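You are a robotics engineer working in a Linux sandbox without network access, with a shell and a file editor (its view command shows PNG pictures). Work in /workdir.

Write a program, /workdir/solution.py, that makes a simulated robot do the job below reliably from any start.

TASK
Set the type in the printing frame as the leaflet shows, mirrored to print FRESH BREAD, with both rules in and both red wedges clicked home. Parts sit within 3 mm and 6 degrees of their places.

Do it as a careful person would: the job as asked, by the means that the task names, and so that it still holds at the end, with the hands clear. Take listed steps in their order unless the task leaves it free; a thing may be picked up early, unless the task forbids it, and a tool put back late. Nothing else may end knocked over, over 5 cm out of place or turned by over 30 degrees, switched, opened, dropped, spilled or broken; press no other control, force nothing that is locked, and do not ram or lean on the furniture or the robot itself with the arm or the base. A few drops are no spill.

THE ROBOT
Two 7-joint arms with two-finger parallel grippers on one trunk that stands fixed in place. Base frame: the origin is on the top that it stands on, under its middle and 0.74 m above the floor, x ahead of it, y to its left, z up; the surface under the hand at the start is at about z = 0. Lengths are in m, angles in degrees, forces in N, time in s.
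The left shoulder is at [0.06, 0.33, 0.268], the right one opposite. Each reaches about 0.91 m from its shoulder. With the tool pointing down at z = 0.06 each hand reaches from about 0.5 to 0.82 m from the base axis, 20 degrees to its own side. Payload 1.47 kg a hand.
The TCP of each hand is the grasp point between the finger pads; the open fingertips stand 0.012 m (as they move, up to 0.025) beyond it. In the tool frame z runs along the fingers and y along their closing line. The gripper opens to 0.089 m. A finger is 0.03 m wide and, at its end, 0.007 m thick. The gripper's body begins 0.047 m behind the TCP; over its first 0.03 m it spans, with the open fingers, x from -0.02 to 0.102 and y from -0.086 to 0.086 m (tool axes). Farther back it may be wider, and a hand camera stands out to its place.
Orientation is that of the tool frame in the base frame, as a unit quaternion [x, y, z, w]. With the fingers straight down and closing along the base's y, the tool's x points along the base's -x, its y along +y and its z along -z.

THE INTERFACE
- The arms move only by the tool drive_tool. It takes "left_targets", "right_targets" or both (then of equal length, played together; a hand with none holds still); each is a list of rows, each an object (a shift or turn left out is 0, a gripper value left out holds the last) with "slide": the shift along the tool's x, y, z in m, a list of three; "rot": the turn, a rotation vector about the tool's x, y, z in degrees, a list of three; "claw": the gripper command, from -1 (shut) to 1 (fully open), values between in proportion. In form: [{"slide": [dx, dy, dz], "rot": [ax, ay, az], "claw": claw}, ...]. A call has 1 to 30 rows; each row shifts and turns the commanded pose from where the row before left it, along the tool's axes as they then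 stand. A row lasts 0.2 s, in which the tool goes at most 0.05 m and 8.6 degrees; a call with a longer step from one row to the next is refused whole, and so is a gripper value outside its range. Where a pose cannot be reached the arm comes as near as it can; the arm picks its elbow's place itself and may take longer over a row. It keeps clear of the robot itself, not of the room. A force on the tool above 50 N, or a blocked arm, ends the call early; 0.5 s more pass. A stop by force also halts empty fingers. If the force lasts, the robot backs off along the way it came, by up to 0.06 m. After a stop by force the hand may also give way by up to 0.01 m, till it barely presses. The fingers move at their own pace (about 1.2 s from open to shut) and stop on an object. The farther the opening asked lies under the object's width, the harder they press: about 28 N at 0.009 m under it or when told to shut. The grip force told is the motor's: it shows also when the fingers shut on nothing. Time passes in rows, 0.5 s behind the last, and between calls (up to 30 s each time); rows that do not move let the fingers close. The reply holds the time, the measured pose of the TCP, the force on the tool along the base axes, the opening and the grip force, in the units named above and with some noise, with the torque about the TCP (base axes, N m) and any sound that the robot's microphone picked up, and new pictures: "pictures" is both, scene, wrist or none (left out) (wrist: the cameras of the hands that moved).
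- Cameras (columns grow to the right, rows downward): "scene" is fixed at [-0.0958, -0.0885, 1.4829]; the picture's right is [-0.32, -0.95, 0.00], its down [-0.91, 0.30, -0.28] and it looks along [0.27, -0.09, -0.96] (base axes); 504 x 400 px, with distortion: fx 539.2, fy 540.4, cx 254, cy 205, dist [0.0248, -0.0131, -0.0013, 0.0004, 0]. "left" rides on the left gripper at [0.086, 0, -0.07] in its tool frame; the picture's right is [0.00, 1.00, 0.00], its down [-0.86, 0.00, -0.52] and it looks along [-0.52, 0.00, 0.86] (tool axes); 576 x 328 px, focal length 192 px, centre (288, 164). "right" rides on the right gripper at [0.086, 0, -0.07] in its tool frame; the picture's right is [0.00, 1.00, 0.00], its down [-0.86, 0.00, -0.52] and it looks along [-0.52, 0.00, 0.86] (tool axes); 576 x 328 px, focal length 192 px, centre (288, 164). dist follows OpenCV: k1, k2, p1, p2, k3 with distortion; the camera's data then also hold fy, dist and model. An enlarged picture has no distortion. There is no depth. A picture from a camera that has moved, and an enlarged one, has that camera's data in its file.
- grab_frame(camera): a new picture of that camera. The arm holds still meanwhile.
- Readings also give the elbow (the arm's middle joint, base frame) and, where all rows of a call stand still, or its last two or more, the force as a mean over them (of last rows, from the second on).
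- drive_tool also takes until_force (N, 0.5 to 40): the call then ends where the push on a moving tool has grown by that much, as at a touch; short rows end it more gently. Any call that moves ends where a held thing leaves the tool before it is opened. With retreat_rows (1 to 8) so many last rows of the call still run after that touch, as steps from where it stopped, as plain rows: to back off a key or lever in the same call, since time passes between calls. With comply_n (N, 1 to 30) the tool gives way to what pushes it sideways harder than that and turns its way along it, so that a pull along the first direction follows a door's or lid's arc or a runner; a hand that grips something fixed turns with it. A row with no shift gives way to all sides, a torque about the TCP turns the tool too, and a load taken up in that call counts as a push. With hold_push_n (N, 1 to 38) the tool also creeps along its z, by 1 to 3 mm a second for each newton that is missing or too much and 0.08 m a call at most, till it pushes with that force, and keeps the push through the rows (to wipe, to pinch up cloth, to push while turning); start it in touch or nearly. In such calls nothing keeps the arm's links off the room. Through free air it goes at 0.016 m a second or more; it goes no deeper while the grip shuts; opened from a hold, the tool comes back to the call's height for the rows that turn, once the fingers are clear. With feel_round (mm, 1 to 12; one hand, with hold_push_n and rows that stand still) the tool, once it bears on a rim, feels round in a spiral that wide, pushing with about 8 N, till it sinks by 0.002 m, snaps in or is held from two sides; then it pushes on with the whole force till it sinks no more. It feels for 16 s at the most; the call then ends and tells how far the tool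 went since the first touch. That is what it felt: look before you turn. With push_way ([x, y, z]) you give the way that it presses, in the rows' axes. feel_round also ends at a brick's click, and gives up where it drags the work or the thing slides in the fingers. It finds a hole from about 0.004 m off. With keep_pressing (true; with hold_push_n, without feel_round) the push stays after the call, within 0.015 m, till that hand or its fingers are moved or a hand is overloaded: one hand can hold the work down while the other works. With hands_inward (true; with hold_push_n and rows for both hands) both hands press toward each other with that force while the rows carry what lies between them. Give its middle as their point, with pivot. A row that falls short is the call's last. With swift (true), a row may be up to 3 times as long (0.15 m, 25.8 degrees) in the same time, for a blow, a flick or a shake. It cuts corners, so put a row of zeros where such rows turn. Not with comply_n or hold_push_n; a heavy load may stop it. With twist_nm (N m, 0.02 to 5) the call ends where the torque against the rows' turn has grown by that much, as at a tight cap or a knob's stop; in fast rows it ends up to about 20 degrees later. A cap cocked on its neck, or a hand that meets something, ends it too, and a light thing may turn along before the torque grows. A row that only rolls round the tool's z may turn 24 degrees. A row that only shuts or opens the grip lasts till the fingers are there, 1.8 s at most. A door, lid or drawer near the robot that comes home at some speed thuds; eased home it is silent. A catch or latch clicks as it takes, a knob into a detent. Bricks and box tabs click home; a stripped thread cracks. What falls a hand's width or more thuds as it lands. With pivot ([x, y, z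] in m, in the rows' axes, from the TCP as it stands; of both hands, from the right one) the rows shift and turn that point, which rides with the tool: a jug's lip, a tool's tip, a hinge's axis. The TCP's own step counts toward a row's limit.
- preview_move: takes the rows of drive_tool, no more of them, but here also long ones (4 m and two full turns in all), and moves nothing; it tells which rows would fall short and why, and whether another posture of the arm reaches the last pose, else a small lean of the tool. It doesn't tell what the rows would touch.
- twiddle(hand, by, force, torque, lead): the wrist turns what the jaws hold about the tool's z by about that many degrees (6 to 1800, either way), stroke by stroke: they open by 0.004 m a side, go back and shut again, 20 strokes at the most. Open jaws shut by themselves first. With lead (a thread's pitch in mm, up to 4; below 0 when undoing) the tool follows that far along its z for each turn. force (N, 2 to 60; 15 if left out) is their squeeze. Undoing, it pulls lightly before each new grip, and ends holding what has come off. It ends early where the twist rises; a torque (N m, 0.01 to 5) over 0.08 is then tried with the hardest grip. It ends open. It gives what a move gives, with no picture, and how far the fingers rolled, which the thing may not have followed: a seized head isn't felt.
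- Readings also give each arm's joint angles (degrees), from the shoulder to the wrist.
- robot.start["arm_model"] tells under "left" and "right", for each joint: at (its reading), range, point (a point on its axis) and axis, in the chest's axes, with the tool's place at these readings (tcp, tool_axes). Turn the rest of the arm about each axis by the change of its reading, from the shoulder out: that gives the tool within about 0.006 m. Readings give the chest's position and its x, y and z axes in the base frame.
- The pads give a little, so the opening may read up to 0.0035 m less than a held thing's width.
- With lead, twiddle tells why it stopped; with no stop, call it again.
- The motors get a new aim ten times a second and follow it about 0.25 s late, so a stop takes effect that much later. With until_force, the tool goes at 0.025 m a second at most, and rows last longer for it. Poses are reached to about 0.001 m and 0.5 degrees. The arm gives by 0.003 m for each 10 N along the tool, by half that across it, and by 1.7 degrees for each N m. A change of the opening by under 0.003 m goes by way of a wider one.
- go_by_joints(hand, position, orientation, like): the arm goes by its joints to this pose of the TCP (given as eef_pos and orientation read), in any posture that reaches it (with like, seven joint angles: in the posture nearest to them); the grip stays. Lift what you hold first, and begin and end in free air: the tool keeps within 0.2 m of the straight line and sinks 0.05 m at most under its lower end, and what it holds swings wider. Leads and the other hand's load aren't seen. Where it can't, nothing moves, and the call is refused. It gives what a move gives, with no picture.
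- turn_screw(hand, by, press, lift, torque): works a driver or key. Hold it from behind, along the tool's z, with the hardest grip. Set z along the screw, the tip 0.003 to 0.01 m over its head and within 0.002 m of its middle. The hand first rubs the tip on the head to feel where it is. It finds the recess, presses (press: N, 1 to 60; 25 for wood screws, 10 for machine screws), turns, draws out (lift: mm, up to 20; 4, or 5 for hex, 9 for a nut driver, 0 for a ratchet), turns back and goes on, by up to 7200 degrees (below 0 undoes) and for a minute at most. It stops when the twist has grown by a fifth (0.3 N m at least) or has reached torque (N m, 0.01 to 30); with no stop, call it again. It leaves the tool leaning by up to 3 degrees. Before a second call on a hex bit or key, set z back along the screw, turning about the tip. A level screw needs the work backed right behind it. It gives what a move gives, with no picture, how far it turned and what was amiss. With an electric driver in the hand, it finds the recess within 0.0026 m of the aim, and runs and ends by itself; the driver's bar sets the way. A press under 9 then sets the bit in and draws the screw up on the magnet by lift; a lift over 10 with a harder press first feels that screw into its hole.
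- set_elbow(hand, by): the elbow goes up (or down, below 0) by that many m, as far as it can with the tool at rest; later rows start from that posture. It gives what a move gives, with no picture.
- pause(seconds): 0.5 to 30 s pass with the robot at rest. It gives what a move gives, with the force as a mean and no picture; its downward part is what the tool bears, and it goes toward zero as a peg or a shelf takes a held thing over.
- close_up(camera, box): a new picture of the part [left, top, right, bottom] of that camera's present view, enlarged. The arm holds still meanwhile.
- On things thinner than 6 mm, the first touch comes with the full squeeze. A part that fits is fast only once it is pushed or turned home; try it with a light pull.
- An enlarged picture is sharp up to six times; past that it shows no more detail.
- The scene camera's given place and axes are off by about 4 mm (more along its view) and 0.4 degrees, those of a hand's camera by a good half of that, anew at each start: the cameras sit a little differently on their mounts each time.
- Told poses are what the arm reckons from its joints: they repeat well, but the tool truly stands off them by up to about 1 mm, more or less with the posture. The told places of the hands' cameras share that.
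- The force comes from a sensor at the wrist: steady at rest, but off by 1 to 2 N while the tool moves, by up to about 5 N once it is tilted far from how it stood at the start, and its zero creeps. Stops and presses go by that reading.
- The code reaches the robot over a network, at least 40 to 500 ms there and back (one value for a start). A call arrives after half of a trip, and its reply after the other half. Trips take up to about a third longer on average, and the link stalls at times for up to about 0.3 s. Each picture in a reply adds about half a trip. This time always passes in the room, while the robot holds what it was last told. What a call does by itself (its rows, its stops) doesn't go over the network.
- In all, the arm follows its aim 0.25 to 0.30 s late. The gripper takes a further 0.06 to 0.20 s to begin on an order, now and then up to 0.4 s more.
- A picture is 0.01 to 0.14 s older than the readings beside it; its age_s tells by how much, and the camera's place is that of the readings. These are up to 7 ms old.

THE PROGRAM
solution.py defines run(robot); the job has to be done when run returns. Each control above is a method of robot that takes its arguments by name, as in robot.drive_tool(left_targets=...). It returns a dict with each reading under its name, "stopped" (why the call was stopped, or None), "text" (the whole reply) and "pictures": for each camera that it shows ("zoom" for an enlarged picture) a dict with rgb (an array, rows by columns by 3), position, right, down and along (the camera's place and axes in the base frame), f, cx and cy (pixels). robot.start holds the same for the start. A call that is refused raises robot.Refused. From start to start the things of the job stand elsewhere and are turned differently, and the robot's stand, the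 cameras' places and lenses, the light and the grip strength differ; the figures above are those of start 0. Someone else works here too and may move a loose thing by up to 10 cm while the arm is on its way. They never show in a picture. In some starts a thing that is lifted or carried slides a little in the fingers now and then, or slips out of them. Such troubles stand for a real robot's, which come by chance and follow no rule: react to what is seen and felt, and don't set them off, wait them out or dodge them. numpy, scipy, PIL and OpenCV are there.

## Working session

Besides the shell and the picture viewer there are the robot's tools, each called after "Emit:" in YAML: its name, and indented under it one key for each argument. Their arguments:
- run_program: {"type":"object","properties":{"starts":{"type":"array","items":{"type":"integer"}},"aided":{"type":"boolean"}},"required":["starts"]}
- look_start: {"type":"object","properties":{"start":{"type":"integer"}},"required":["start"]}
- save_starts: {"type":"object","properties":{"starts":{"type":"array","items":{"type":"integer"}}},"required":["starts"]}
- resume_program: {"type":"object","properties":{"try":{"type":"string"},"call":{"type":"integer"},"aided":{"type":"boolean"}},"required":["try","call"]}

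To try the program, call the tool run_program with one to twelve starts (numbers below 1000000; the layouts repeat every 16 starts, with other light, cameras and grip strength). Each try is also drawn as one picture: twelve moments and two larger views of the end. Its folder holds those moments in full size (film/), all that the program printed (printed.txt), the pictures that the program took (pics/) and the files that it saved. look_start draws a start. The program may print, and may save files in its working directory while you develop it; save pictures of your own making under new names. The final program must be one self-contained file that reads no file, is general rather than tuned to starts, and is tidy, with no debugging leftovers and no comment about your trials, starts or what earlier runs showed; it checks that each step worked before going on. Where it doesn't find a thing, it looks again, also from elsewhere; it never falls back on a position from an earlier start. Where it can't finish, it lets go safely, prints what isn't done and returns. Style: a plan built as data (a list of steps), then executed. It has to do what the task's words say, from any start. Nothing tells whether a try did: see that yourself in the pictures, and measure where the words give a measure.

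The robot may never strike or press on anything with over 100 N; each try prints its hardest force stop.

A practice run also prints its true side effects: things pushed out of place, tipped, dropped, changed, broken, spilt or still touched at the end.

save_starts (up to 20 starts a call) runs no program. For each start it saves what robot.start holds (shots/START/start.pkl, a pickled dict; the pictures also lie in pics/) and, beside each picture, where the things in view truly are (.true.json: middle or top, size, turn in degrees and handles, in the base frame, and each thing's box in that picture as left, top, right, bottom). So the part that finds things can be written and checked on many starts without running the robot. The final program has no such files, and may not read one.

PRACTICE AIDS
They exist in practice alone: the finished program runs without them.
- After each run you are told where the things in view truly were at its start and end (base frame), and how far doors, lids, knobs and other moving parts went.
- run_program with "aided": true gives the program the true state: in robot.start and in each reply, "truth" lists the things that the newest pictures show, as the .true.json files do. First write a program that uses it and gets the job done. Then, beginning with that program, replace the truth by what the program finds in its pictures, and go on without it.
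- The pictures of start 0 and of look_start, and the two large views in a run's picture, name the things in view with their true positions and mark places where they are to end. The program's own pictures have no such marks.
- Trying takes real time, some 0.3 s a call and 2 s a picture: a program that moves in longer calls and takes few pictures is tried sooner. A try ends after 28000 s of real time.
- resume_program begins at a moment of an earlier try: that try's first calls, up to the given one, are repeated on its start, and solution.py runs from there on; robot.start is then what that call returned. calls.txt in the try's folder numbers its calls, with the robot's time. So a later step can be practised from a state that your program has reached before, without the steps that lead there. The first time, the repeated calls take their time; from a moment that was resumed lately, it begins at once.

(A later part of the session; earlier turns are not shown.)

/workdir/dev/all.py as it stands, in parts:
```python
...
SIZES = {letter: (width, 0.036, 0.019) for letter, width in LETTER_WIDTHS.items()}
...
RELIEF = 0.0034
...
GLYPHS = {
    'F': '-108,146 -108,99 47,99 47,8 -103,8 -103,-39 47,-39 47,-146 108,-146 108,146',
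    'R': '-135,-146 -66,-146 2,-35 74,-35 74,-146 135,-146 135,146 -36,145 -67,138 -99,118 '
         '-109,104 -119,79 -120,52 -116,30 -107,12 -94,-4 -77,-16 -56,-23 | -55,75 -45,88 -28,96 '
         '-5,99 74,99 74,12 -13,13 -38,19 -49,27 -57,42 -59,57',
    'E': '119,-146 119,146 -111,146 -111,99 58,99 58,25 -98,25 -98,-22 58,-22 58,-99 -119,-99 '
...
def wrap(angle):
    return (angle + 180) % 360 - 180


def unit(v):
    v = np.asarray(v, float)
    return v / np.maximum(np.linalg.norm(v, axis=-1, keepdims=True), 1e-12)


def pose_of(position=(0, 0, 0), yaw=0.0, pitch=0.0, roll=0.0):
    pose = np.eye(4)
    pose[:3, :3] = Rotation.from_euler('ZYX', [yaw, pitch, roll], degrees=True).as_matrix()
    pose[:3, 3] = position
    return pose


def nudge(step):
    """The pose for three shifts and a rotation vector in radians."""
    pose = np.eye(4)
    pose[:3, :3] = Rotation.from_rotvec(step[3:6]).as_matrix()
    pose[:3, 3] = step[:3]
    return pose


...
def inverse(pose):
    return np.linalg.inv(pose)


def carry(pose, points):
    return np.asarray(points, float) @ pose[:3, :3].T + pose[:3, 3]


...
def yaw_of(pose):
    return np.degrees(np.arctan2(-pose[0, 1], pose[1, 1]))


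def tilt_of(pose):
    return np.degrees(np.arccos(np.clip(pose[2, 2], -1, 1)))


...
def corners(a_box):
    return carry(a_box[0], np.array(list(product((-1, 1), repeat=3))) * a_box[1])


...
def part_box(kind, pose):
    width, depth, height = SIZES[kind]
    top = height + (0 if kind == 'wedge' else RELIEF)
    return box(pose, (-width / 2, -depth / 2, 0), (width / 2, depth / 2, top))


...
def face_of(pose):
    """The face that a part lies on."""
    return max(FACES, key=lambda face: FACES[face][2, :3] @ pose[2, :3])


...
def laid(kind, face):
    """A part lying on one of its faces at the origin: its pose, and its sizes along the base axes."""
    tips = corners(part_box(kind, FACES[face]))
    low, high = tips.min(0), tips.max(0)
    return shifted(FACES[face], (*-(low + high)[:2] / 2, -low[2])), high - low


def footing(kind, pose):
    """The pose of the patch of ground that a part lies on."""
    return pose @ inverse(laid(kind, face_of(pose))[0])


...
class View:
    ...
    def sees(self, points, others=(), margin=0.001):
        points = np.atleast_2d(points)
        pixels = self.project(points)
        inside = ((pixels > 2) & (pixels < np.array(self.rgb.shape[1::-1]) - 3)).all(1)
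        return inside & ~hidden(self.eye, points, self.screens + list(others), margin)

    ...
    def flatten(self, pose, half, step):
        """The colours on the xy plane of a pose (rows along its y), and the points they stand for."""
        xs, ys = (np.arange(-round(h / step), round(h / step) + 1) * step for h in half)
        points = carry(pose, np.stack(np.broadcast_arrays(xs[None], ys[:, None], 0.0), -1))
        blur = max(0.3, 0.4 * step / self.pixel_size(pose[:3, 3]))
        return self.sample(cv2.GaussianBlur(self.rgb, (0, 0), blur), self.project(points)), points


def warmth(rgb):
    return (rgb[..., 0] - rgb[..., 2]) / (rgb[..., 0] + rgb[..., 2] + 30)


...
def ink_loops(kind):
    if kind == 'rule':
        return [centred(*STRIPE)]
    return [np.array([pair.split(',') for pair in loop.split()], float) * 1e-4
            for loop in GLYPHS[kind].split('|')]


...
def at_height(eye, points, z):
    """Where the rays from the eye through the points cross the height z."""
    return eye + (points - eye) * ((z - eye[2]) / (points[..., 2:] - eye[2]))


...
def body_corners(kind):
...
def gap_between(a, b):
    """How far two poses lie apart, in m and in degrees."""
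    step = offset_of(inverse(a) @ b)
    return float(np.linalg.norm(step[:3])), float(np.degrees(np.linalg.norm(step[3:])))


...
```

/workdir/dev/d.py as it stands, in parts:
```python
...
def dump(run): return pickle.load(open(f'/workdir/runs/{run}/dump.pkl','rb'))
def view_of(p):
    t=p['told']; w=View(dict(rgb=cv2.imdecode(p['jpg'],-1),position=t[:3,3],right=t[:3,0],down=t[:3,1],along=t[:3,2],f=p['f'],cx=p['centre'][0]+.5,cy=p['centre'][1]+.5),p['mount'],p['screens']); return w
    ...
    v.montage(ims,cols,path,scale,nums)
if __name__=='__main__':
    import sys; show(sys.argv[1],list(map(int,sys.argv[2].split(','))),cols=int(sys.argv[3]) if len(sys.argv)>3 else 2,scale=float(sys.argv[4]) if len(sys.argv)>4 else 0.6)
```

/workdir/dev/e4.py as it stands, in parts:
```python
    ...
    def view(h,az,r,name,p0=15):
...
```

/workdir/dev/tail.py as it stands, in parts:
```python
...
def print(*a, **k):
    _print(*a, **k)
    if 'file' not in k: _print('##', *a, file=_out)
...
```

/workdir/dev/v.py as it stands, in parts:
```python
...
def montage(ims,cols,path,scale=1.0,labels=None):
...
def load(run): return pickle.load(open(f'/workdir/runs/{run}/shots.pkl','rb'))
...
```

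View /tmp/a.png

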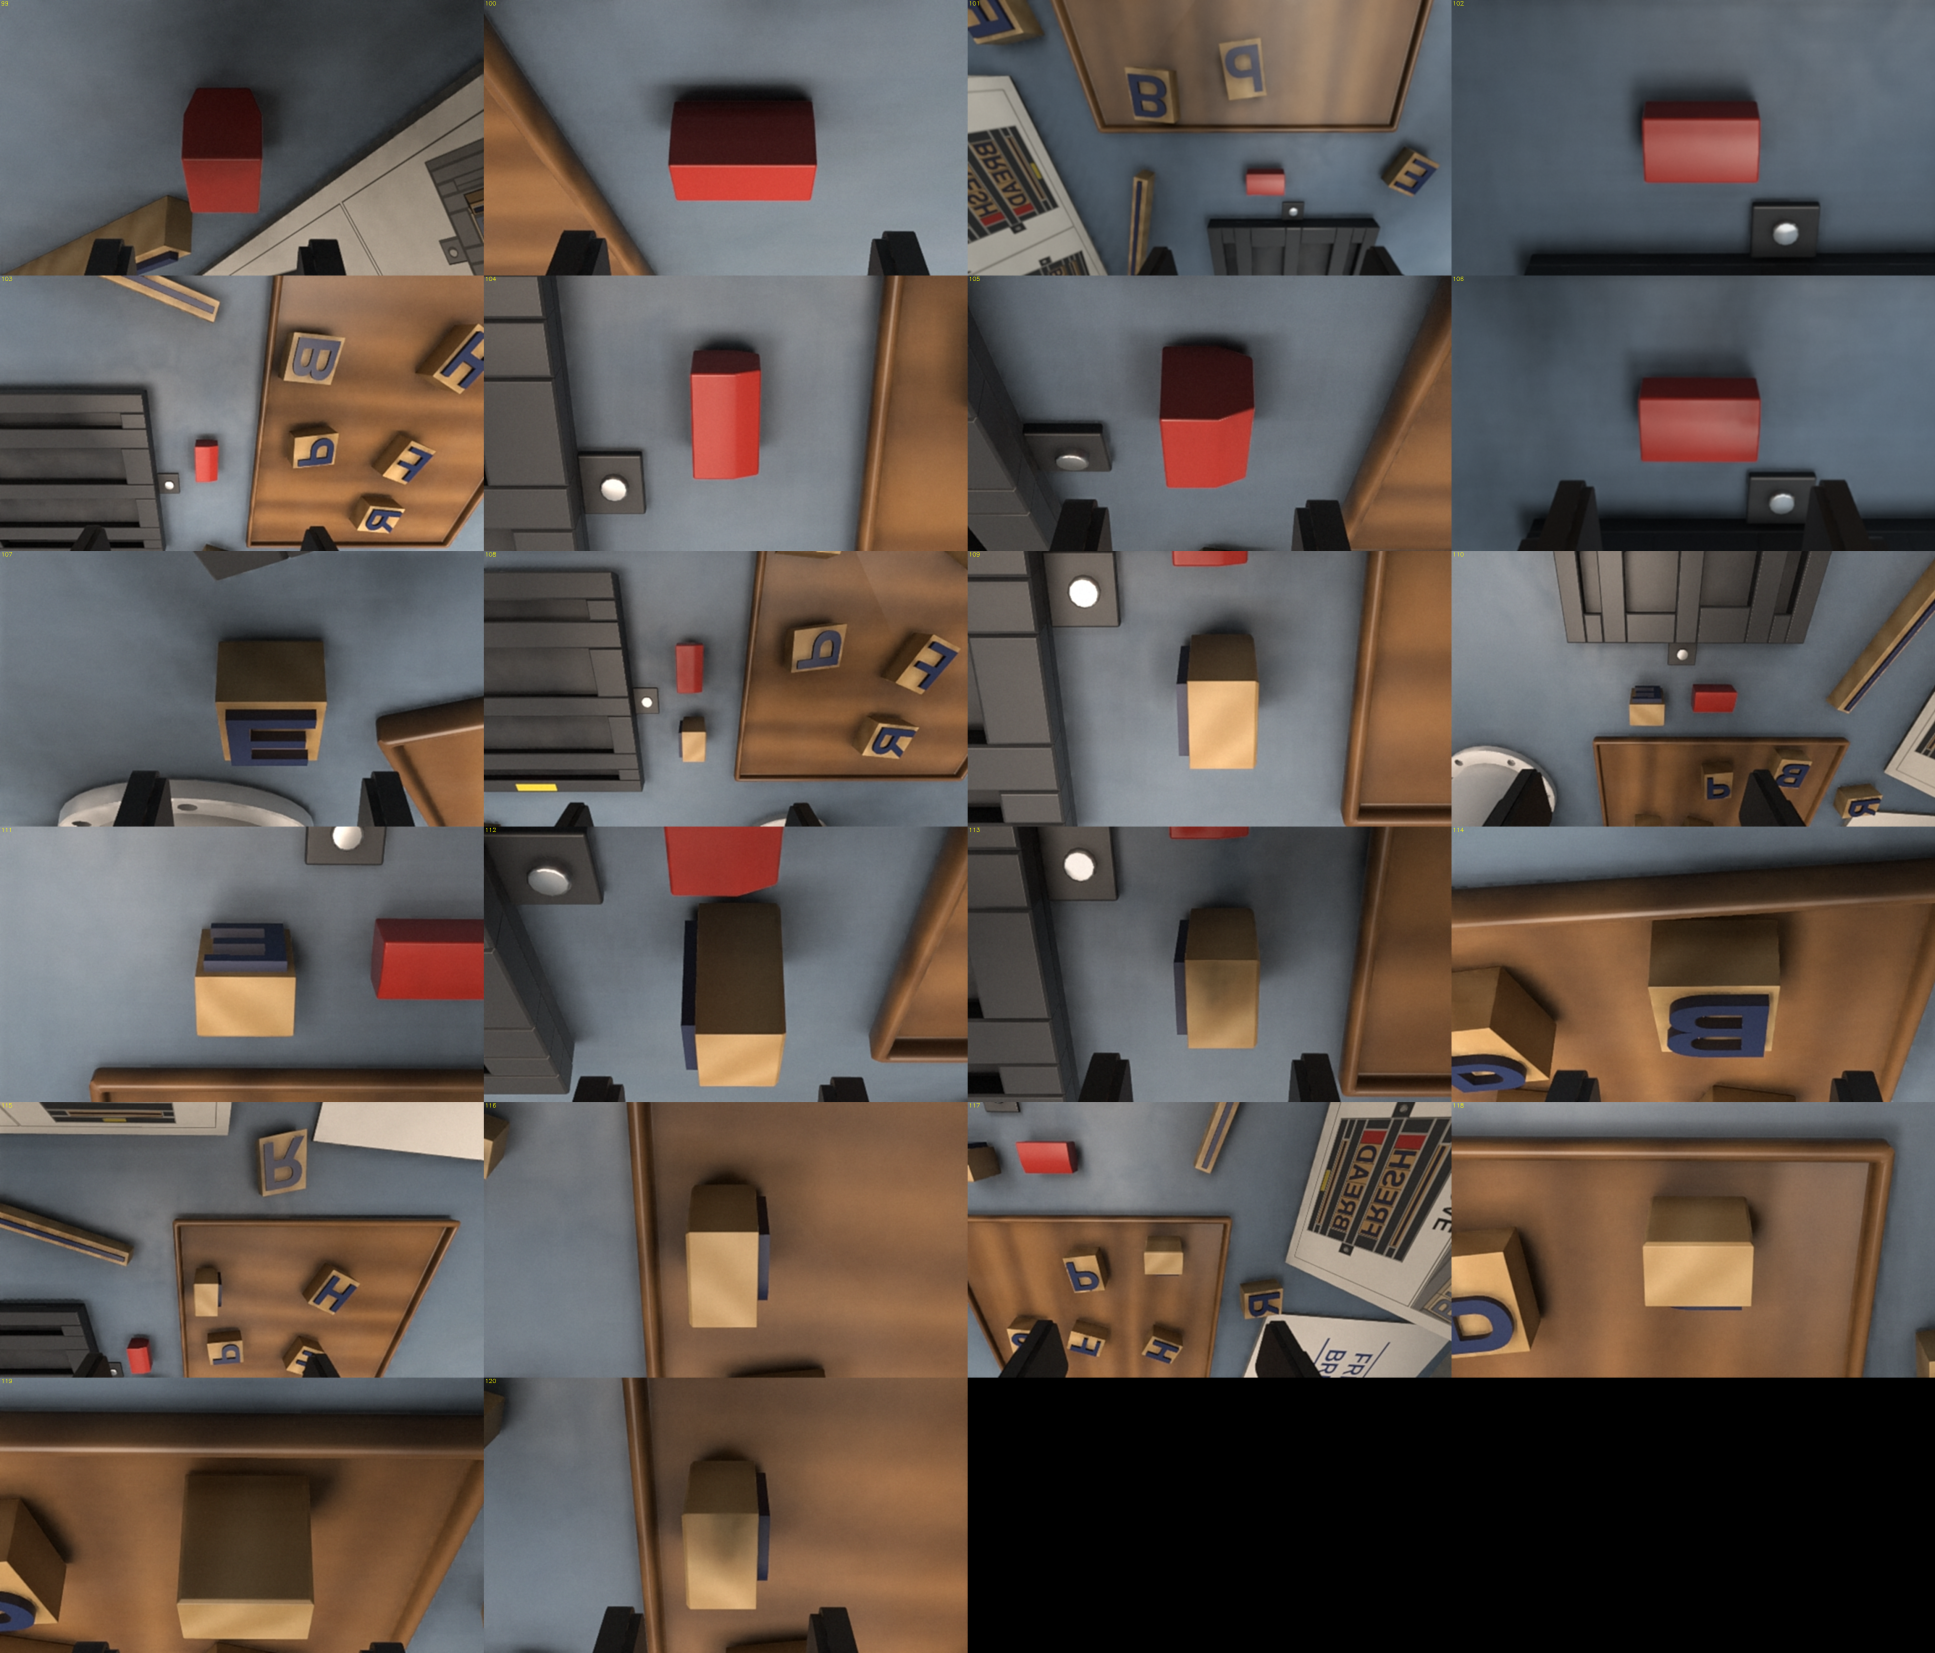

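```bash
cd /workdir/dev && cat > t26.py <<'EOF'
from d import *
ims=[];names=[]
def woodness(rgb):
    r,g,b=np.moveaxis(np.log(rgb+10),-1,0); return 2*g-r-b
for run,n in [('016_start9',110),('016_start9',115),('016_start9',117),('016_start9',119),('016_start9',112),('013_start5',137)]:
    w=view_of(dump(run)['pics'][n]); rgb=cv2.GaussianBlur(w.rgb,(0,0),1.2)
    x=woodness(rgb); x-=np.median(x[warmth(rgb)<0.05]) if (warmth(rgb)<0.05).mean()>0.1 else np.median(x)
    y=rgb[...,1]-0.55*rgb[...,0]-0.45*rgb[...,2]; 
    ims+= [w.rgb.astype(np.uint8), cv2.applyColorMap(np.clip(128+x*400,0,255).astype(np.uint8),cv2.COLORMAP_JET)[...,::-1].copy(), cv2.applyColorMap(np.clip(128+(rgb[...,1]-rgb[...,2])*1.6,0,255).astype(np.uint8),cv2.COLORMAP_JET)[...,::-1].copy()]; names+=[str(n),'wood','g-b']
v.montage(ims,3,'/tmp/a.png',0.9,names)
EOF
python3 t26.py
```

```text
(no output)
```

View /tmp/a.png

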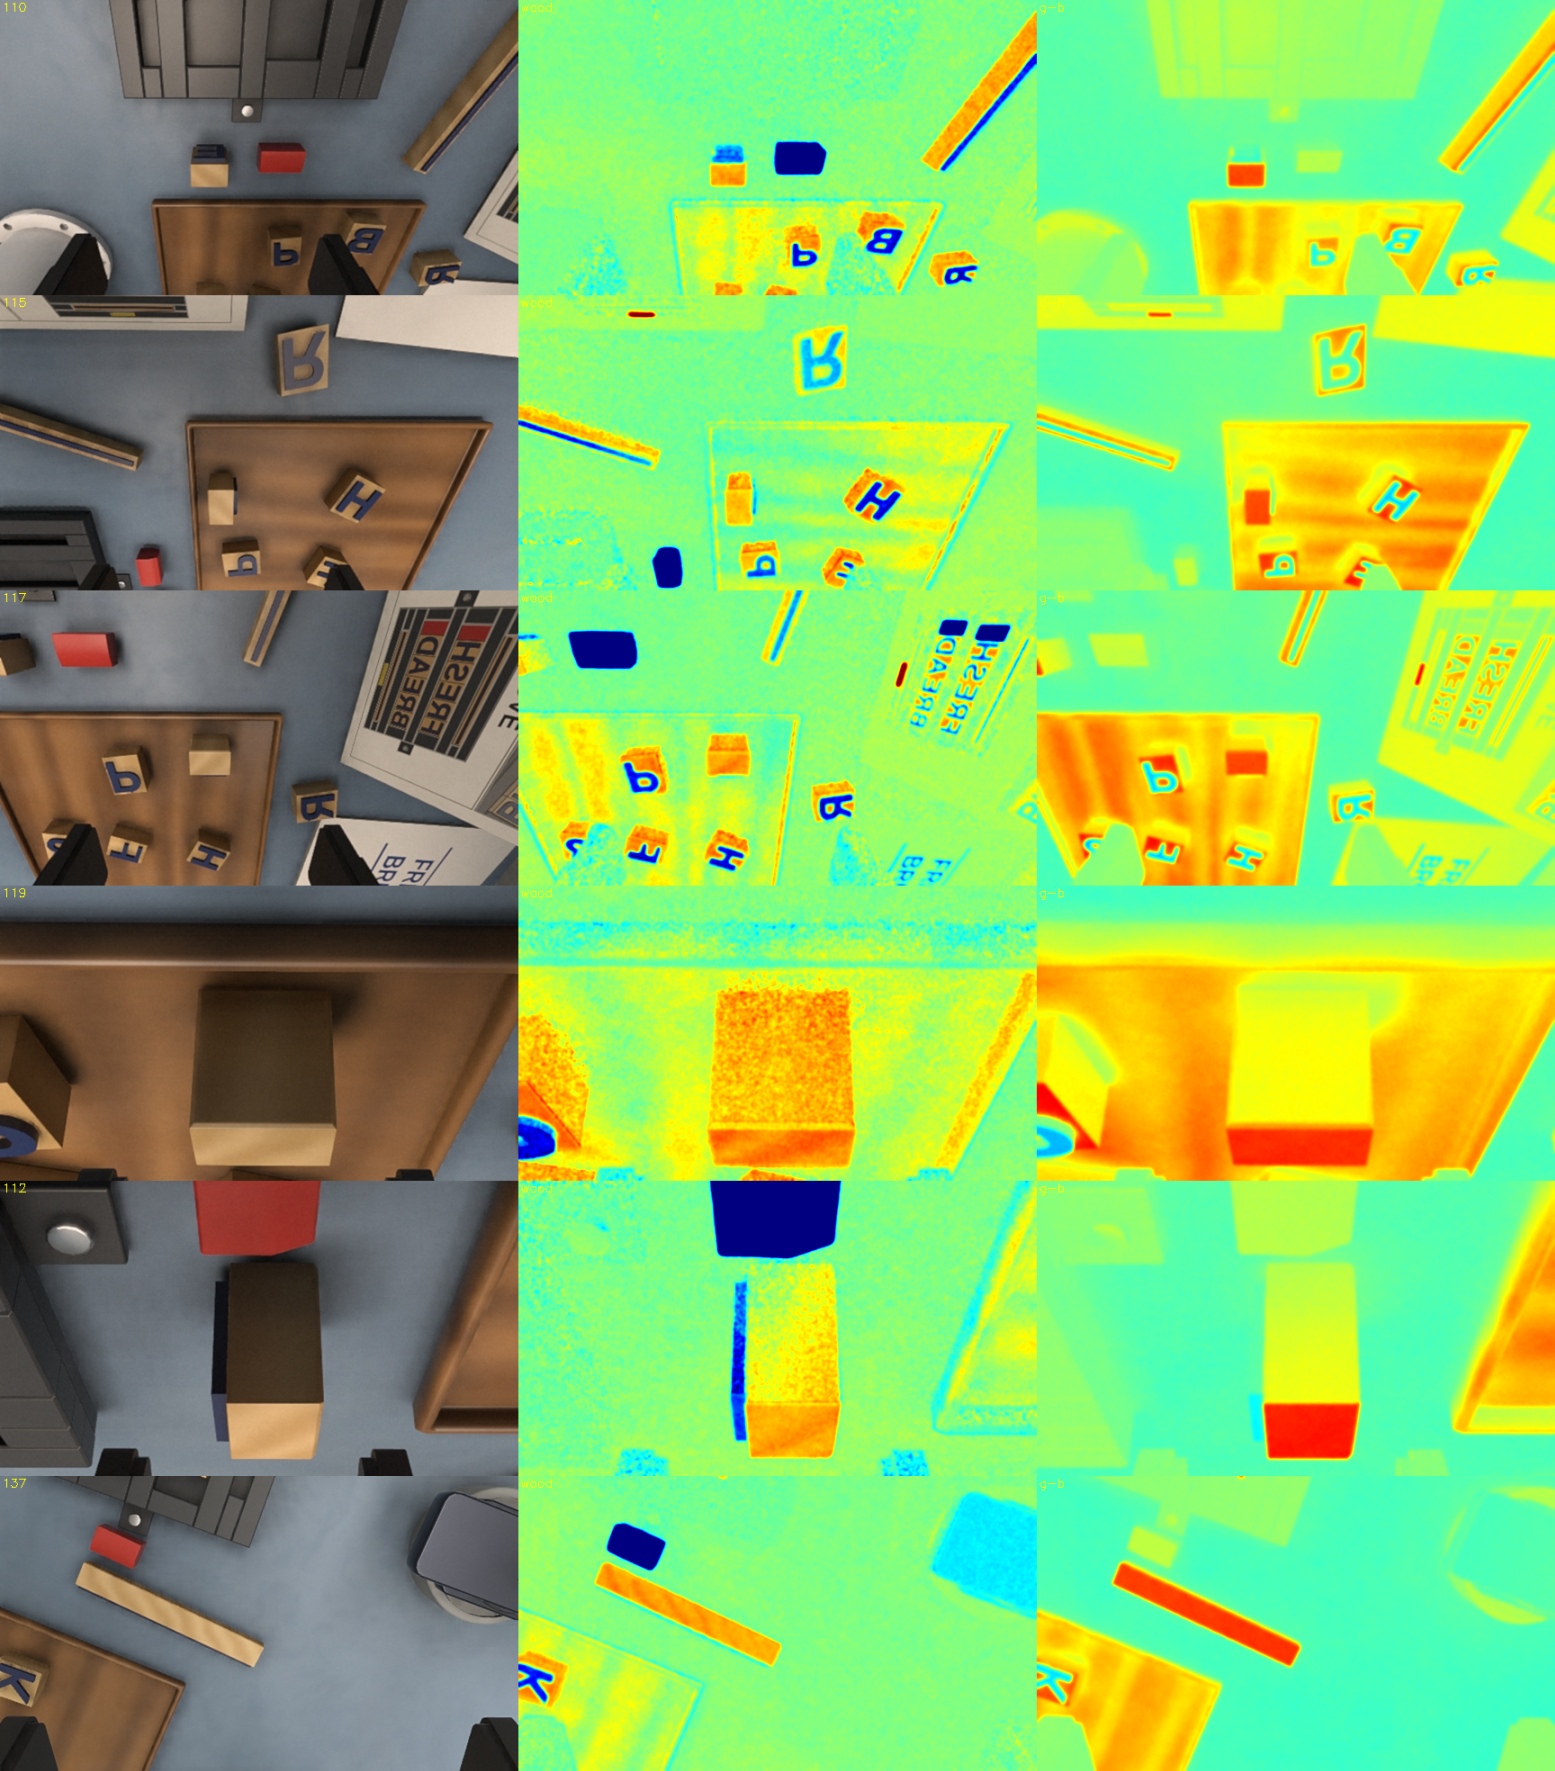

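```bash
cd /workdir/dev && cat > fallen.py <<'EOF'


# ---------------------------------------------------------------- parts that have fallen


def wood_view(view, plane, half, step):
    """A flattened picture as woodness against its background, and which of it is in sight."""
    rgb, points = view.flatten(plane, half, step)
    seen = view.sees(points.reshape(-1, 3), margin=0.002).reshape(points.shape[:2])
    shade = woodness(rgb)
    shade = np.clip(shade - np.median(shade[seen] if seen.any() else shade), -0.22, 0.22)
    return (shade * seen).astype(np.float32), points, seen


def sketch(kind, pose, eye, plane, shape, step):
    """How a part would show in such a picture: wood as 1, ink and red as -1."""
    def outline(points):
        flat = (at_height(eye, carry(pose, points), plane[2, 3])[:, :2] - plane[:2, 3]) / step
        return np.round((flat + (np.array(shape[::-1]) - 1) / 2) * 64).astype(np.int32)

    height = SIZES[kind][2]
    layers = [([cv2.convexHull(outline(body_corners(kind)))], 0 if kind == 'wedge' else 200)]
    if kind != 'wedge':
        layers += [([outline(np.c_[loop, np.full(len(loop), height + z)]) for loop in ink_loops(kind)], 0)
                   for z in np.linspace(0.0005, RELIEF, 5)]
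    image = np.full(np.multiply(shape, 4), 100, np.uint8)
    for loops, value in layers if carry(inverse(pose), eye)[2] > height else layers[::-1]:
        cv2.fillPoly(image, [loop + 24 for loop in loops], value, shift=4)
    return cv2.resize(image, shape[::-1], interpolation=cv2.INTER_AREA).astype(np.float32) / 100 - 1


def surroundings(image, step):
    """Where a sketch shows something, and a margin about it."""
    return cv2.dilate((image != 0).astype(np.uint8), np.ones((int(0.012 / step) | 1,) * 2, np.uint8))


def settle_sketch(view, kind, ground, face, rocking):
    """Moves a part lying on a patch of ground until its sketch agrees with the picture; returns (score, pose)."""
    lying, size = laid(kind, face)
    step, plane = 0.0008, pose_of(carry(ground, (0, 0, size[2] / 2)))
    tips = at_height(view.eye, corners(part_box(kind, ground @ lying)), plane[2, 3]) - plane[:3, 3]
    shade, _, seen = wood_view(view, plane, np.abs(tips[:, :2]).max(0) + 0.012, step)
    spread = np.r_[0.01, 0.01, 0.004, np.radians([rocking, rocking, 30])]

    def drawn(state):
        return sketch(kind, ground @ nudge(state * spread) @ lying, view.eye, plane, shade.shape, step)

    def standard(image):
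        values = cv2.GaussianBlur(image, (0, 0), 1.2)[mask]
        return unit(values - values.mean())

    def misses(state):
        return np.r_[(standard(drawn(state)) - target) * 22, state]

    state = np.zeros(6)
    mask = (surroundings(drawn(state), step) > 0) & seen
    if mask.sum() < 400:
        return 0.0, ground @ lying
    target = standard(shade)
    probes = np.diag(np.r_[0.0005, 0.0005, 0.001, np.radians([1.5, 1.5, 0.06 / size[:2].max()])] / spread)
    for _ in range(7):
        slopes = np.column_stack([(misses(state + d) - misses(state - d)) / (2 * d.sum()) for d in probes])
        state = state - np.linalg.lstsq(slopes, misses(state), rcond=None)[0]
    return 1 - (misses(state) ** 2).sum() / (2 * 22 ** 2), ground @ nudge(state * spread) @ lying


def read_fallen(view, kind, spot):
    """A part near a spot of the ground, on whichever face it lies, as (score, pose)."""
    step, guesses = 0.0015, []
    reach = 0.025 + (0.06 if kind == 'rule' else 0)
    for face in FACES if kind in GLYPHS else ('foot', 'left side', 'near end', 'top')[:2 if kind == 'rule' else 4]:
        lying, size = laid(kind, face)
        plane = pose_of(spot + [0, 0, size[2] / 2])
        half = size.max() * (0.6 if kind == 'rule' else 1.2)
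        shade = wood_view(view, plane, (half + reach,) * 2, step)[0]
        shape, matches = (int(2 * half / step) | 1,) * 2, []
        for yaw in np.arange(0, 360, 3 if kind == 'rule' else 10):
            image = sketch(kind, pose_of(spot, yaw) @ lying, view.eye, plane, shape, step)
            scores = np.nan_to_num(cv2.matchTemplate(shade, image, cv2.TM_CCOEFF, mask=surroundings(image, step)))
            _, score, _, place = cv2.minMaxLoc(scores / np.linalg.norm(image))
            shift = (np.array(place) - (np.array(scores.shape) - 1) / 2) * step
            matches.append((score, pose_of(spot + np.r_[shift, 0], yaw), face))
        while matches and sum(guess[2] == face for guess in guesses) < 4:
            guesses.append(max(matches, key=lambda match: match[0]))
            matches = [match for match in matches if abs(wrap(yaw_of(match[1]) - yaw_of(guesses[-1][1]))) > 45]
    guesses.sort(key=lambda guess: -guess[0])
    fits = [settle_sketch(view, kind, ground, face, 1.5) for _, ground, face in guesses[:10]]
    DEBUG[:] = fits
    score, pose = max(fits, key=lambda result: result[0])
    leaning = max((settle_sketch(view, kind, ground, face, 20) for _, ground, face in guesses[:10]), key=lambda r: r[0])
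    DEBUG.append(leaning)
    return leaning if leaning[0] > score + 0.04 else (score, pose)
EOF
cat > t27.py <<'EOF'
from d import *
import time
def woodness(rgb):
    red,green,blue=np.moveaxis(np.log(rgb+10),-1,0); return 2*green-red-blue
DEBUG=[]
exec(open('fallen.py').read())
def report(w,kind,spot,true=None,tag=''):
    t=time.time(); s,p=read_fallen(w,kind,spot); best={}
    for sc,q in DEBUG[:-1]:
        k=face_of(q)+'%+d'%(round(yaw_of(footing(kind,q))/90)%4*90); best[k]=max(best.get(k,-9),sc)
    L=DEBUG[-1]
    g=footing(kind,p)
    err='' if true is None else 'err %.1f %.0f'%(1000*np.linalg.norm(part_box(kind,p)[0][:3,3]-part_box(kind,true)[0][:3,3]),gap_between(p,true)[1])
    print(tag,kind,'%.3f'%s,face_of(p),'z%.1f t%.1f'%(g[2,3]*1000,tilt_of(g)),err,'|',' '.join('%s %.3f'%x for x in sorted(best.items(),key=lambda x:-x[1])[:4]),'| lean %.3f %s %.0f'%(L[0],face_of(L[1]),tilt_of(footing(kind,L[1]))),'%.1fs'%(time.time()-t))
    return p
if __name__=='__main__':
    T=pickle.load(open('../runs/016_start9/true.pkl','rb')); D=dump('016_start9')
    for k,p,a,b in T:
        for n in range(a,b):
            report(view_of(D['pics'][n]),k,np.r_[footing(k,p)[:2,3]+[0.006,-0.004],0.002],p,n)
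    report(view_of(D['pics'][99]),'wedge',np.array([0.451,-0.008,0.002]),None,'upright 99')
    report(view_of(D['pics'][100]),'wedge',np.array([0.331,-0.545,0.002]),None,'upright 100')
    report(view_of(D['pics'][107]),'E',np.array([0.154,-0.218,0.002]),None,'upright 107')
    report(view_of(D['pics'][114]),'B',np.array([0.376,-0.286,0.002]),None,'upright 114')
    D=dump('013_start5')
    for n in (137,138,139,140,141): report(view_of(D['pics'][n]),'wedge',np.array([0.265,0.087,0.002]),None,n)
    for n in (143,146,149): report(view_of(D['pics'][n]),'wedge',np.array([0.32,0.12,0.002]),None,n)
    for n in (137,140): report(view_of(D['pics'][n]),'rule',np.array([0.22,0.115,0.002]),None,n)
EOF
python3 t27.py
```

```text
101 wedge 0.984 left side z11.7 t0.3 err 12.2 1 | left side+270 0.984 left side+90 0.983 top+90 0.967 top+270 0.967 | lean 0.988 left side 10 0.9s
102 wedge 0.996 left side z5.8 t0.5 err 5.9 1 | left side+270 0.996 left side+90 0.994 foot+90 0.978 foot+270 0.978 | lean 0.997 left side 6 0.8s
103 wedge 0.975 left side z8.1 t4.1 err 8.5 4 | left side+270 0.975 left side+90 0.968 near end+90 0.952 foot+90 0.949 | lean 0.992 left side 9 0.8s
104 wedge 0.994 left side z4.8 t0.8 err 5.2 1 | left side+270 0.994 left side+90 0.988 foot+90 0.981 foot+270 0.981 | lean 0.997 left side 5 0.7s
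105 wedge 0.997 left side z2.5 t0.2 err 4.7 0 | left side+270 0.997 foot+90 0.977 foot+270 0.977 left side+90 0.966 | lean 0.997 left side 0 1.0s
106 wedge 0.996 left side z3.7 t0.4 err 3.8 0 | left side+270 0.996 left side+90 0.993 top+90 0.982 top+270 0.982 | lean 0.997 left side 6 0.8s
108 E 0.907 far end z-1.8 t3.1 err 2.5 3 | far end+0 0.907 near end+180 0.904 left side+270 0.850 right side+90 0.847 | lean 0.935 far end 14 1.1s
109 E 0.946 far end z-0.1 t3.0 err 1.3 3 | far end+0 0.946 near end+180 0.942 left side+270 0.896 right side+90 0.883 | lean 0.968 far end 12 1.1s
110 E 0.966 far end z-2.0 t1.3 err 2.7 1 | far end+0 0.966 near end+180 0.955 left side+270 0.786 right side+90 0.743 | lean 0.968 far end 2 1.2s
111 E 0.982 far end z-0.8 t1.0 err 1.2 1 | far end+0 0.982 near end+180 0.967 left side+270 0.796 right side+90 0.744 | lean 0.981 far end 1 1.3s
112 E 0.864 far end z-2.2 t1.7 err 8.4 7 | far end+0 0.864 right side+90 0.849 left side+270 0.847 near end+180 0.818 | lean 0.879 far end 13 1.5s
113 E 0.964 far end z-0.1 t2.6 err 0.3 3 | far end+0 0.964 near end+180 0.962 left side+270 0.926 right side+90 0.920 | lean 0.978 far end 11 1.2s
115 B 0.964 near end z9.3 t0.8 err 6.0 1 | near end+0 0.964 far end+180 0.957 right side+270 0.942 left side+90 0.938 | lean 0.964 near end 2 1.7s
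116 B 0.972 near end z8.8 t0.3 err 6.0 1 | near end+0 0.972 far end+180 0.970 right side+270 0.960 left side+90 0.957 | lean 0.972 near end 2 1.7s
117 B 0.956 near end z6.0 t1.1 err 2.5 1 | near end+0 0.956 far end+180 0.954 top+90 0.924 top+270 0.924 | lean 0.957 near end 2 1.7s
118 B 0.975 near end z4.5 t0.8 err 0.9 1 | near end+0 0.975 far end+180 0.966 top+90 0.934 top+270 0.934 | lean 0.975 near end 2 1.7s
119 B 0.892 near end z3.9 t0.8 err 0.3 1 | near end+0 0.892 far end+180 0.892 right side+0 0.771 right side+180 0.681 | lean 0.892 near end 7 2.3s
120 B 0.975 near end z7.4 t0.5 err 4.6 1 | near end+0 0.975 far end+180 0.972 right side+270 0.964 left side+90 0.963 | lean 0.975 near end 1 1.7s
upright 99 wedge 0.978 foot z2.3 t0.3  | foot+0 0.978 foot+180 0.978 left side+180 0.962 left side+0 0.954 | lean 0.978 foot 1 1.4s
upright 100 wedge 0.983 top z1.4 t1.4  | top+180 0.983 top+0 0.983 foot+180 0.981 foot+0 0.981 | lean 0.989 top 8 1.1s
upright 107 E 0.964 foot z1.5 t1.2  | foot+180 0.964 foot+0 0.913 foot+90 0.738 right side+90 0.503 | lean 0.965 foot 1 2.1s
upright 114 B 0.921 foot z2.8 t1.1  | foot+0 0.921 foot+180 0.887 foot+270 0.751 left side+0 0.620 | lean 0.922 foot 1 2.3s
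137 wedge 0.982 left side z8.8 t2.0  | left side+270 0.982 left side+90 0.980 foot+90 0.943 foot+270 0.943 | lean 0.992 left side 11 0.8s
138 wedge 0.993 left side z5.0 t1.3  | left side+90 0.993 left side+270 0.991 foot+90 0.964 foot+270 0.964 | lean 0.996 left side 6 0.8s
139 wedge 0.993 left side z6.7 t1.0  | left side+90 0.993 left side+270 0.992 foot+90 0.966 foot+270 0.966 | lean 0.996 left side 6 0.8s
140 wedge 0.988 left side z8.2 t1.8  | left side+270 0.988 left side+90 0.987 foot+90 0.957 foot+270 0.957 | lean 0.995 left side 9 0.8s
141 wedge 0.996 left side z4.5 t0.3  | left side+90 0.996 left side+270 0.994 top+90 0.980 top+270 0.980 | lean 0.997 left side 5 0.9s
143 wedge 0.998 left side z3.3 t0.4  | left side+180 0.998 left side+0 0.997 top+0 0.986 top+180 0.986 | lean 0.998 left side 4 0.9s
146 wedge 0.998 left side z3.1 t0.3  | left side+180 0.998 left side+0 0.996 top+0 0.987 top+180 0.987 | lean 0.998 left side 5 0.9s
149 wedge 0.997 left side z3.0 t0.4  | left side+180 0.997 left side+0 0.996 top+180 0.987 top+0 0.987 | lean 0.998 left side 6 0.9s
137 rule 0.943 foot z-3.5 t29.1  | foot+180 0.765 foot+0 0.765 left side+90 0.508 left side+180 0.476 | lean 0.943 foot 29 2.3s
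140 rule 0.950 foot z1.0 t30.0  | foot+180 0.773 foot+0 0.773 left side+90 0.508 left side+180 0.385 | lean 0.950 foot 30 2.3s
```

```bash
cd /workdir/dev; ls; cat build.sh; wc -l p*.py tail.py fallen.py; cat p0_head.py p2_geom.py
```

```text
all.py
base.py
build.sh
d.py
e1.py
e2.py
e3.py
e4.py
e5.py
e6.py
e7.py
e8.py
e9.py
ed.py
ed1.py
ed2.py
fallen.py
g1.py
mkglyph.py
old1
p0_head.py
p1_glyphs.py
p2_geom.py
p3_vision.py
p4_arm.py
p5_table.py
p6_job.py
p7_plan.py
t1.py
t10.py
t11.py
t12.py
t13.py
t14.py
t15.py
t2.py
t20.py
t21.py
t22.py
t23.py
t24.py
t25.py
t26.py
t27.py
t3.py
t4.py
t5.py
t6.py
t7.py
t8.py
t9.py
tail.py
v.py
cd /workdir/dev; cat p[0-9]_*.py > all.py; cat all.py tail.py > ../solution.py; python3 -c "import all"
   40 p0_head.py
   36 p1_glyphs.py
  187 p2_geom.py
  438 p3_vision.py
  161 p4_arm.py
  109 p5_table.py
  542 p6_job.py
   51 p7_plan.py
   98 tail.py
   92 fallen.py
 1754 total
"""Sets FRESH BREAD in the printing frame, as the leaflet shows.

Poses are 4 x 4 matrices in the base frame; lengths are in m and angles in degrees. A part's own
frame stands at the middle of its foot, with x along the row (to the right) and y up the letter.
"""
from contextlib import suppress
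from dataclasses import dataclass, replace
from functools import lru_cache
from itertools import islice, product
from typing import Callable

import cv2
import numpy as np
from scipy.optimize import least_squares
from scipy.spatial.transform import Rotation

# ---------------------------------------------------------------- the things of the job

# Width, depth and height of each body; the ink of letters and rules stands RELIEF above it.
LETTER_WIDTHS = {'F': 0.0264, 'R': 0.0317, 'E': 0.0286, 'S': 0.0297, 'H': 0.0297, 'B': 0.0307,
                 'A': 0.0332, 'D': 0.0308, 'K': 0.0322, 'O': 0.0335, 'P': 0.0288}
SIZES = {letter: (width, 0.036, 0.019) for letter, width in LETTER_WIDTHS.items()}
SIZES.update(rule=(0.1602, 0.012, 0.019), wedge=(0.0199, 0.0357, 0.0207))
RELIEF = 0.0034
STRIPE = (0.1557, 0.004)            # the ink of a rule
WEDGE_FOOT = (0.014, 0.0087)        # width of the wedge's foot and height of its taper
BEVEL = 0.0004

FRAME_SIZE = (0.2166, 0.1844, 0.019)
FRAME_FLOOR = 0.008
FRAME_BEVEL = (0.0007, 0.0016)      # how far it shows on the top and down a wall
FRAME_MARK = (-0.0201, 0.0201, -0.0892, -0.081)     # left, right, near, far
POCKETS = {
    'far rule': (-0.0753, 0.0874, 0.063, 0.0769),
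    'far row': (-0.0870, 0.0835, 0.0081, 0.0466),
    'near row': (-0.0915, 0.0880, -0.0466, -0.0081),
    'near rule': (-0.0753, 0.0874, -0.0769, -0.063),
}
END_GAP, LETTER_GAP = 0.001, 0.0004   # the play at a row's right end and between its letters
LEAFLET = (0.42, 0.30, 22.0)        # width, height along the sheet, lean

# ---------------------------------------------------------------- geometry


def wrap(angle):
    return (angle + 180) % 360 - 180


def unit(v):
    v = np.asarray(v, float)
    return v / np.maximum(np.linalg.norm(v, axis=-1, keepdims=True), 1e-12)


def pose_of(position=(0, 0, 0), yaw=0.0, pitch=0.0, roll=0.0):
    pose = np.eye(4)
    pose[:3, :3] = Rotation.from_euler('ZYX', [yaw, pitch, roll], degrees=True).as_matrix()
    pose[:3, 3] = position
    return pose


def nudge(step):
    """The pose for three shifts and a rotation vector in radians."""
    pose = np.eye(4)
    pose[:3, :3] = Rotation.from_rotvec(step[3:6]).as_matrix()
    pose[:3, 3] = step[:3]
    return pose


def offset_of(pose):
    """The inverse of nudge."""
    return np.r_[pose[:3, 3], Rotation.from_matrix(pose[:3, :3]).as_rotvec()]


def inverse(pose):
    return np.linalg.inv(pose)


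def carry(pose, points):
    return np.asarray(points, float) @ pose[:3, :3].T + pose[:3, 3]


def shifted(pose, shift):
    """The pose moved along the base axes."""
    return pose_of(shift) @ pose


def yaw_of(pose):
    return np.degrees(np.arctan2(-pose[0, 1], pose[1, 1]))


def tilt_of(pose):
    return np.degrees(np.arccos(np.clip(pose[2, 2], -1, 1)))


def distance(a, b):
    """Level distance between two poses or points."""
    a, b = (np.asarray(p)[:2, 3] if np.ndim(p) == 2 else np.asarray(p)[:2] for p in (a, b))
    return float(np.linalg.norm(a - b))


def box(pose, low, high):
    """A box as a pose at its middle and half its sizes."""
    low, high = np.asarray(low, float), np.asarray(high, float)
    middle = pose.copy()
    middle[:3, 3] = carry(pose, (low + high) / 2)
    return middle, np.abs(high - low) / 2


def corners(a_box):
    return carry(a_box[0], np.array(list(product((-1, 1), repeat=3))) * a_box[1])


def hidden(eye, points, boxes, margin=0.0):
    """Which points lie behind any of the boxes, seen from the eye."""
    result = np.zeros(len(points), bool)
    for middle, half in boxes:
        start = (eye - middle[:3, 3]) @ middle[:3, :3]
        way = (points - eye) @ middle[:3, :3] + 1e-12
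        a, b = (-half - margin - start) / way, (half + margin - start) / way
        enter, leave = np.minimum(a, b).max(1), np.maximum(a, b).min(1)
        result |= (enter < leave) & (enter < 1) & (leave > 0)
    return result


def clearance(boxes, others):
    """The least gap between two sets of boxes, along separating axes; below 0 where they meet."""
    if not boxes or not others:
        return 1.0
    (a, ha), (b, hb) = (map(np.array, zip(*group)) for group in (boxes, others))
    ua, ub = np.broadcast_arrays(a[:, None, :3, :3].swapaxes(2, 3), b[None, :, :3, :3].swapaxes(2, 3))
    crossed = np.cross(ua[:, :, :, None], ub[:, :, None]).reshape(len(a), len(b), 9, 3)
    axes = unit(np.concatenate([ua, ub, crossed + 1e-9], 2))
    apart = np.abs(np.einsum('ijkx,ijx->ijk', axes, a[:, None, :3, 3] - b[None, :, :3, 3]))
    reach_a = (np.abs(axes @ ua.swapaxes(2, 3)) * ha[:, None, None]).sum(3)
    reach_b = (np.abs(axes @ ub.swapaxes(2, 3)) * hb[None, :, None]).sum(3)
    return float((apart - reach_a - reach_b).max(2).min())


def rectangle(left, right, near, far):
    return np.array([[left, near], [right, near], [right, far], [left, far]])


def centred(width, depth):
    return rectangle(-width / 2, width / 2, -depth / 2, depth / 2)


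def along_loops(loops, z, spacing, least=1):
    """Points along level closed loops, the loops' direction there and the normal to their right."""
    points, ways = [], []
    for loop in loops:
        for a, b in zip(loop, np.roll(loop, -1, 0)):
            count = max(least, int(np.linalg.norm(b - a) / spacing))
            for t in (np.arange(count) + 1) / (count + 1):
                points.append(np.r_[a + t * (b - a), z])
                ways.append(np.r_[unit(b - a), 0])
    ways = np.array(ways)
    return np.array(points), ways, np.cross(ways, [0, 0, 1])


def fingertip(opening):
    """How far the fingertips stand beyond the TCP."""
    return float(np.interp(opening, [0, 0.011, 0.022, 0.036, 0.047, 0.058, 0.089],
                           [0.0242, 0.025, 0.025, 0.0244, 0.0232, 0.0212, 0.012]))


def finger_boxes(tool, opening):
    tip, inner = fingertip(opening), opening / 2
    sections = [(0.012, inner, inner + 0.007, tip - 0.004, tip),
                (0.015, inner, inner + 0.007, tip - 0.017, tip - 0.004),
                (0.015, inner, inner + 0.012, tip - 0.036, tip - 0.017),
                (0.016, inner, inner + 0.026, tip - 0.052, tip - 0.036),
                (0.020, 0.02, inner + 0.042, -0.085, tip - 0.052)]
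    return [box(tool, (-x, side * y0, z0), (x, side * y1, z1))
            for x, y0, y1, z0, z1 in sections for side in (-1, 1)]


def palm_box(tool):
    return box(tool, (-0.04, -0.055, -0.25), (0.04, 0.055, -0.066))


def gripper_boxes(tool, opening):
    camera = box(tool, (0.04, -0.026, -0.12), (0.104, 0.026, -0.05))
    return finger_boxes(tool, opening) + [palm_box(tool), camera]


def part_box(kind, pose):
    width, depth, height = SIZES[kind]
    top = height + (0 if kind == 'wedge' else RELIEF)
    return box(pose, (-width / 2, -depth / 2, 0), (width / 2, depth / 2, top))


FACES = {'foot': pose_of(), 'left side': pose_of(pitch=-90), 'right side': pose_of(pitch=90),
         'near end': pose_of(roll=90), 'far end': pose_of(roll=-90), 'top': pose_of(pitch=180)}


def face_of(pose):
    """The face that a part lies on."""
    return max(FACES, key=lambda face: FACES[face][2, :3] @ pose[2, :3])


@lru_cache(None)
def laid(kind, face):
    """A part lying on one of its faces at the origin: its pose, and its sizes along the base axes."""
    tips = corners(part_box(kind, FACES[face]))
    low, high = tips.min(0), tips.max(0)
    return shifted(FACES[face], (*-(low + high)[:2] / 2, -low[2])), high - low


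def footing(kind, pose):
    """The pose of the patch of ground that a part lies on."""
    return pose @ inverse(laid(kind, face_of(pose))[0])


def levelled(kind, pose):
    """The pose of a part, without a tilt too small to be told from none."""
    ground = footing(kind, pose)
    return pose if tilt_of(ground) > 3.5 else pose_of(ground[:3, 3], yaw_of(ground)) @ inverse(ground) @ pose


def frame_box(frame):
    width, depth, height = FRAME_SIZE
    return box(frame, (-width / 2, -depth / 2, 0), (width / 2, depth / 2, height))


def leaflet_box(foot):
    width, height, lean = LEAFLET
    return box(foot @ pose_of(roll=-lean), (-width / 2 - 0.015, -0.005, 0), (width / 2 + 0.015, 0.14, height))
```

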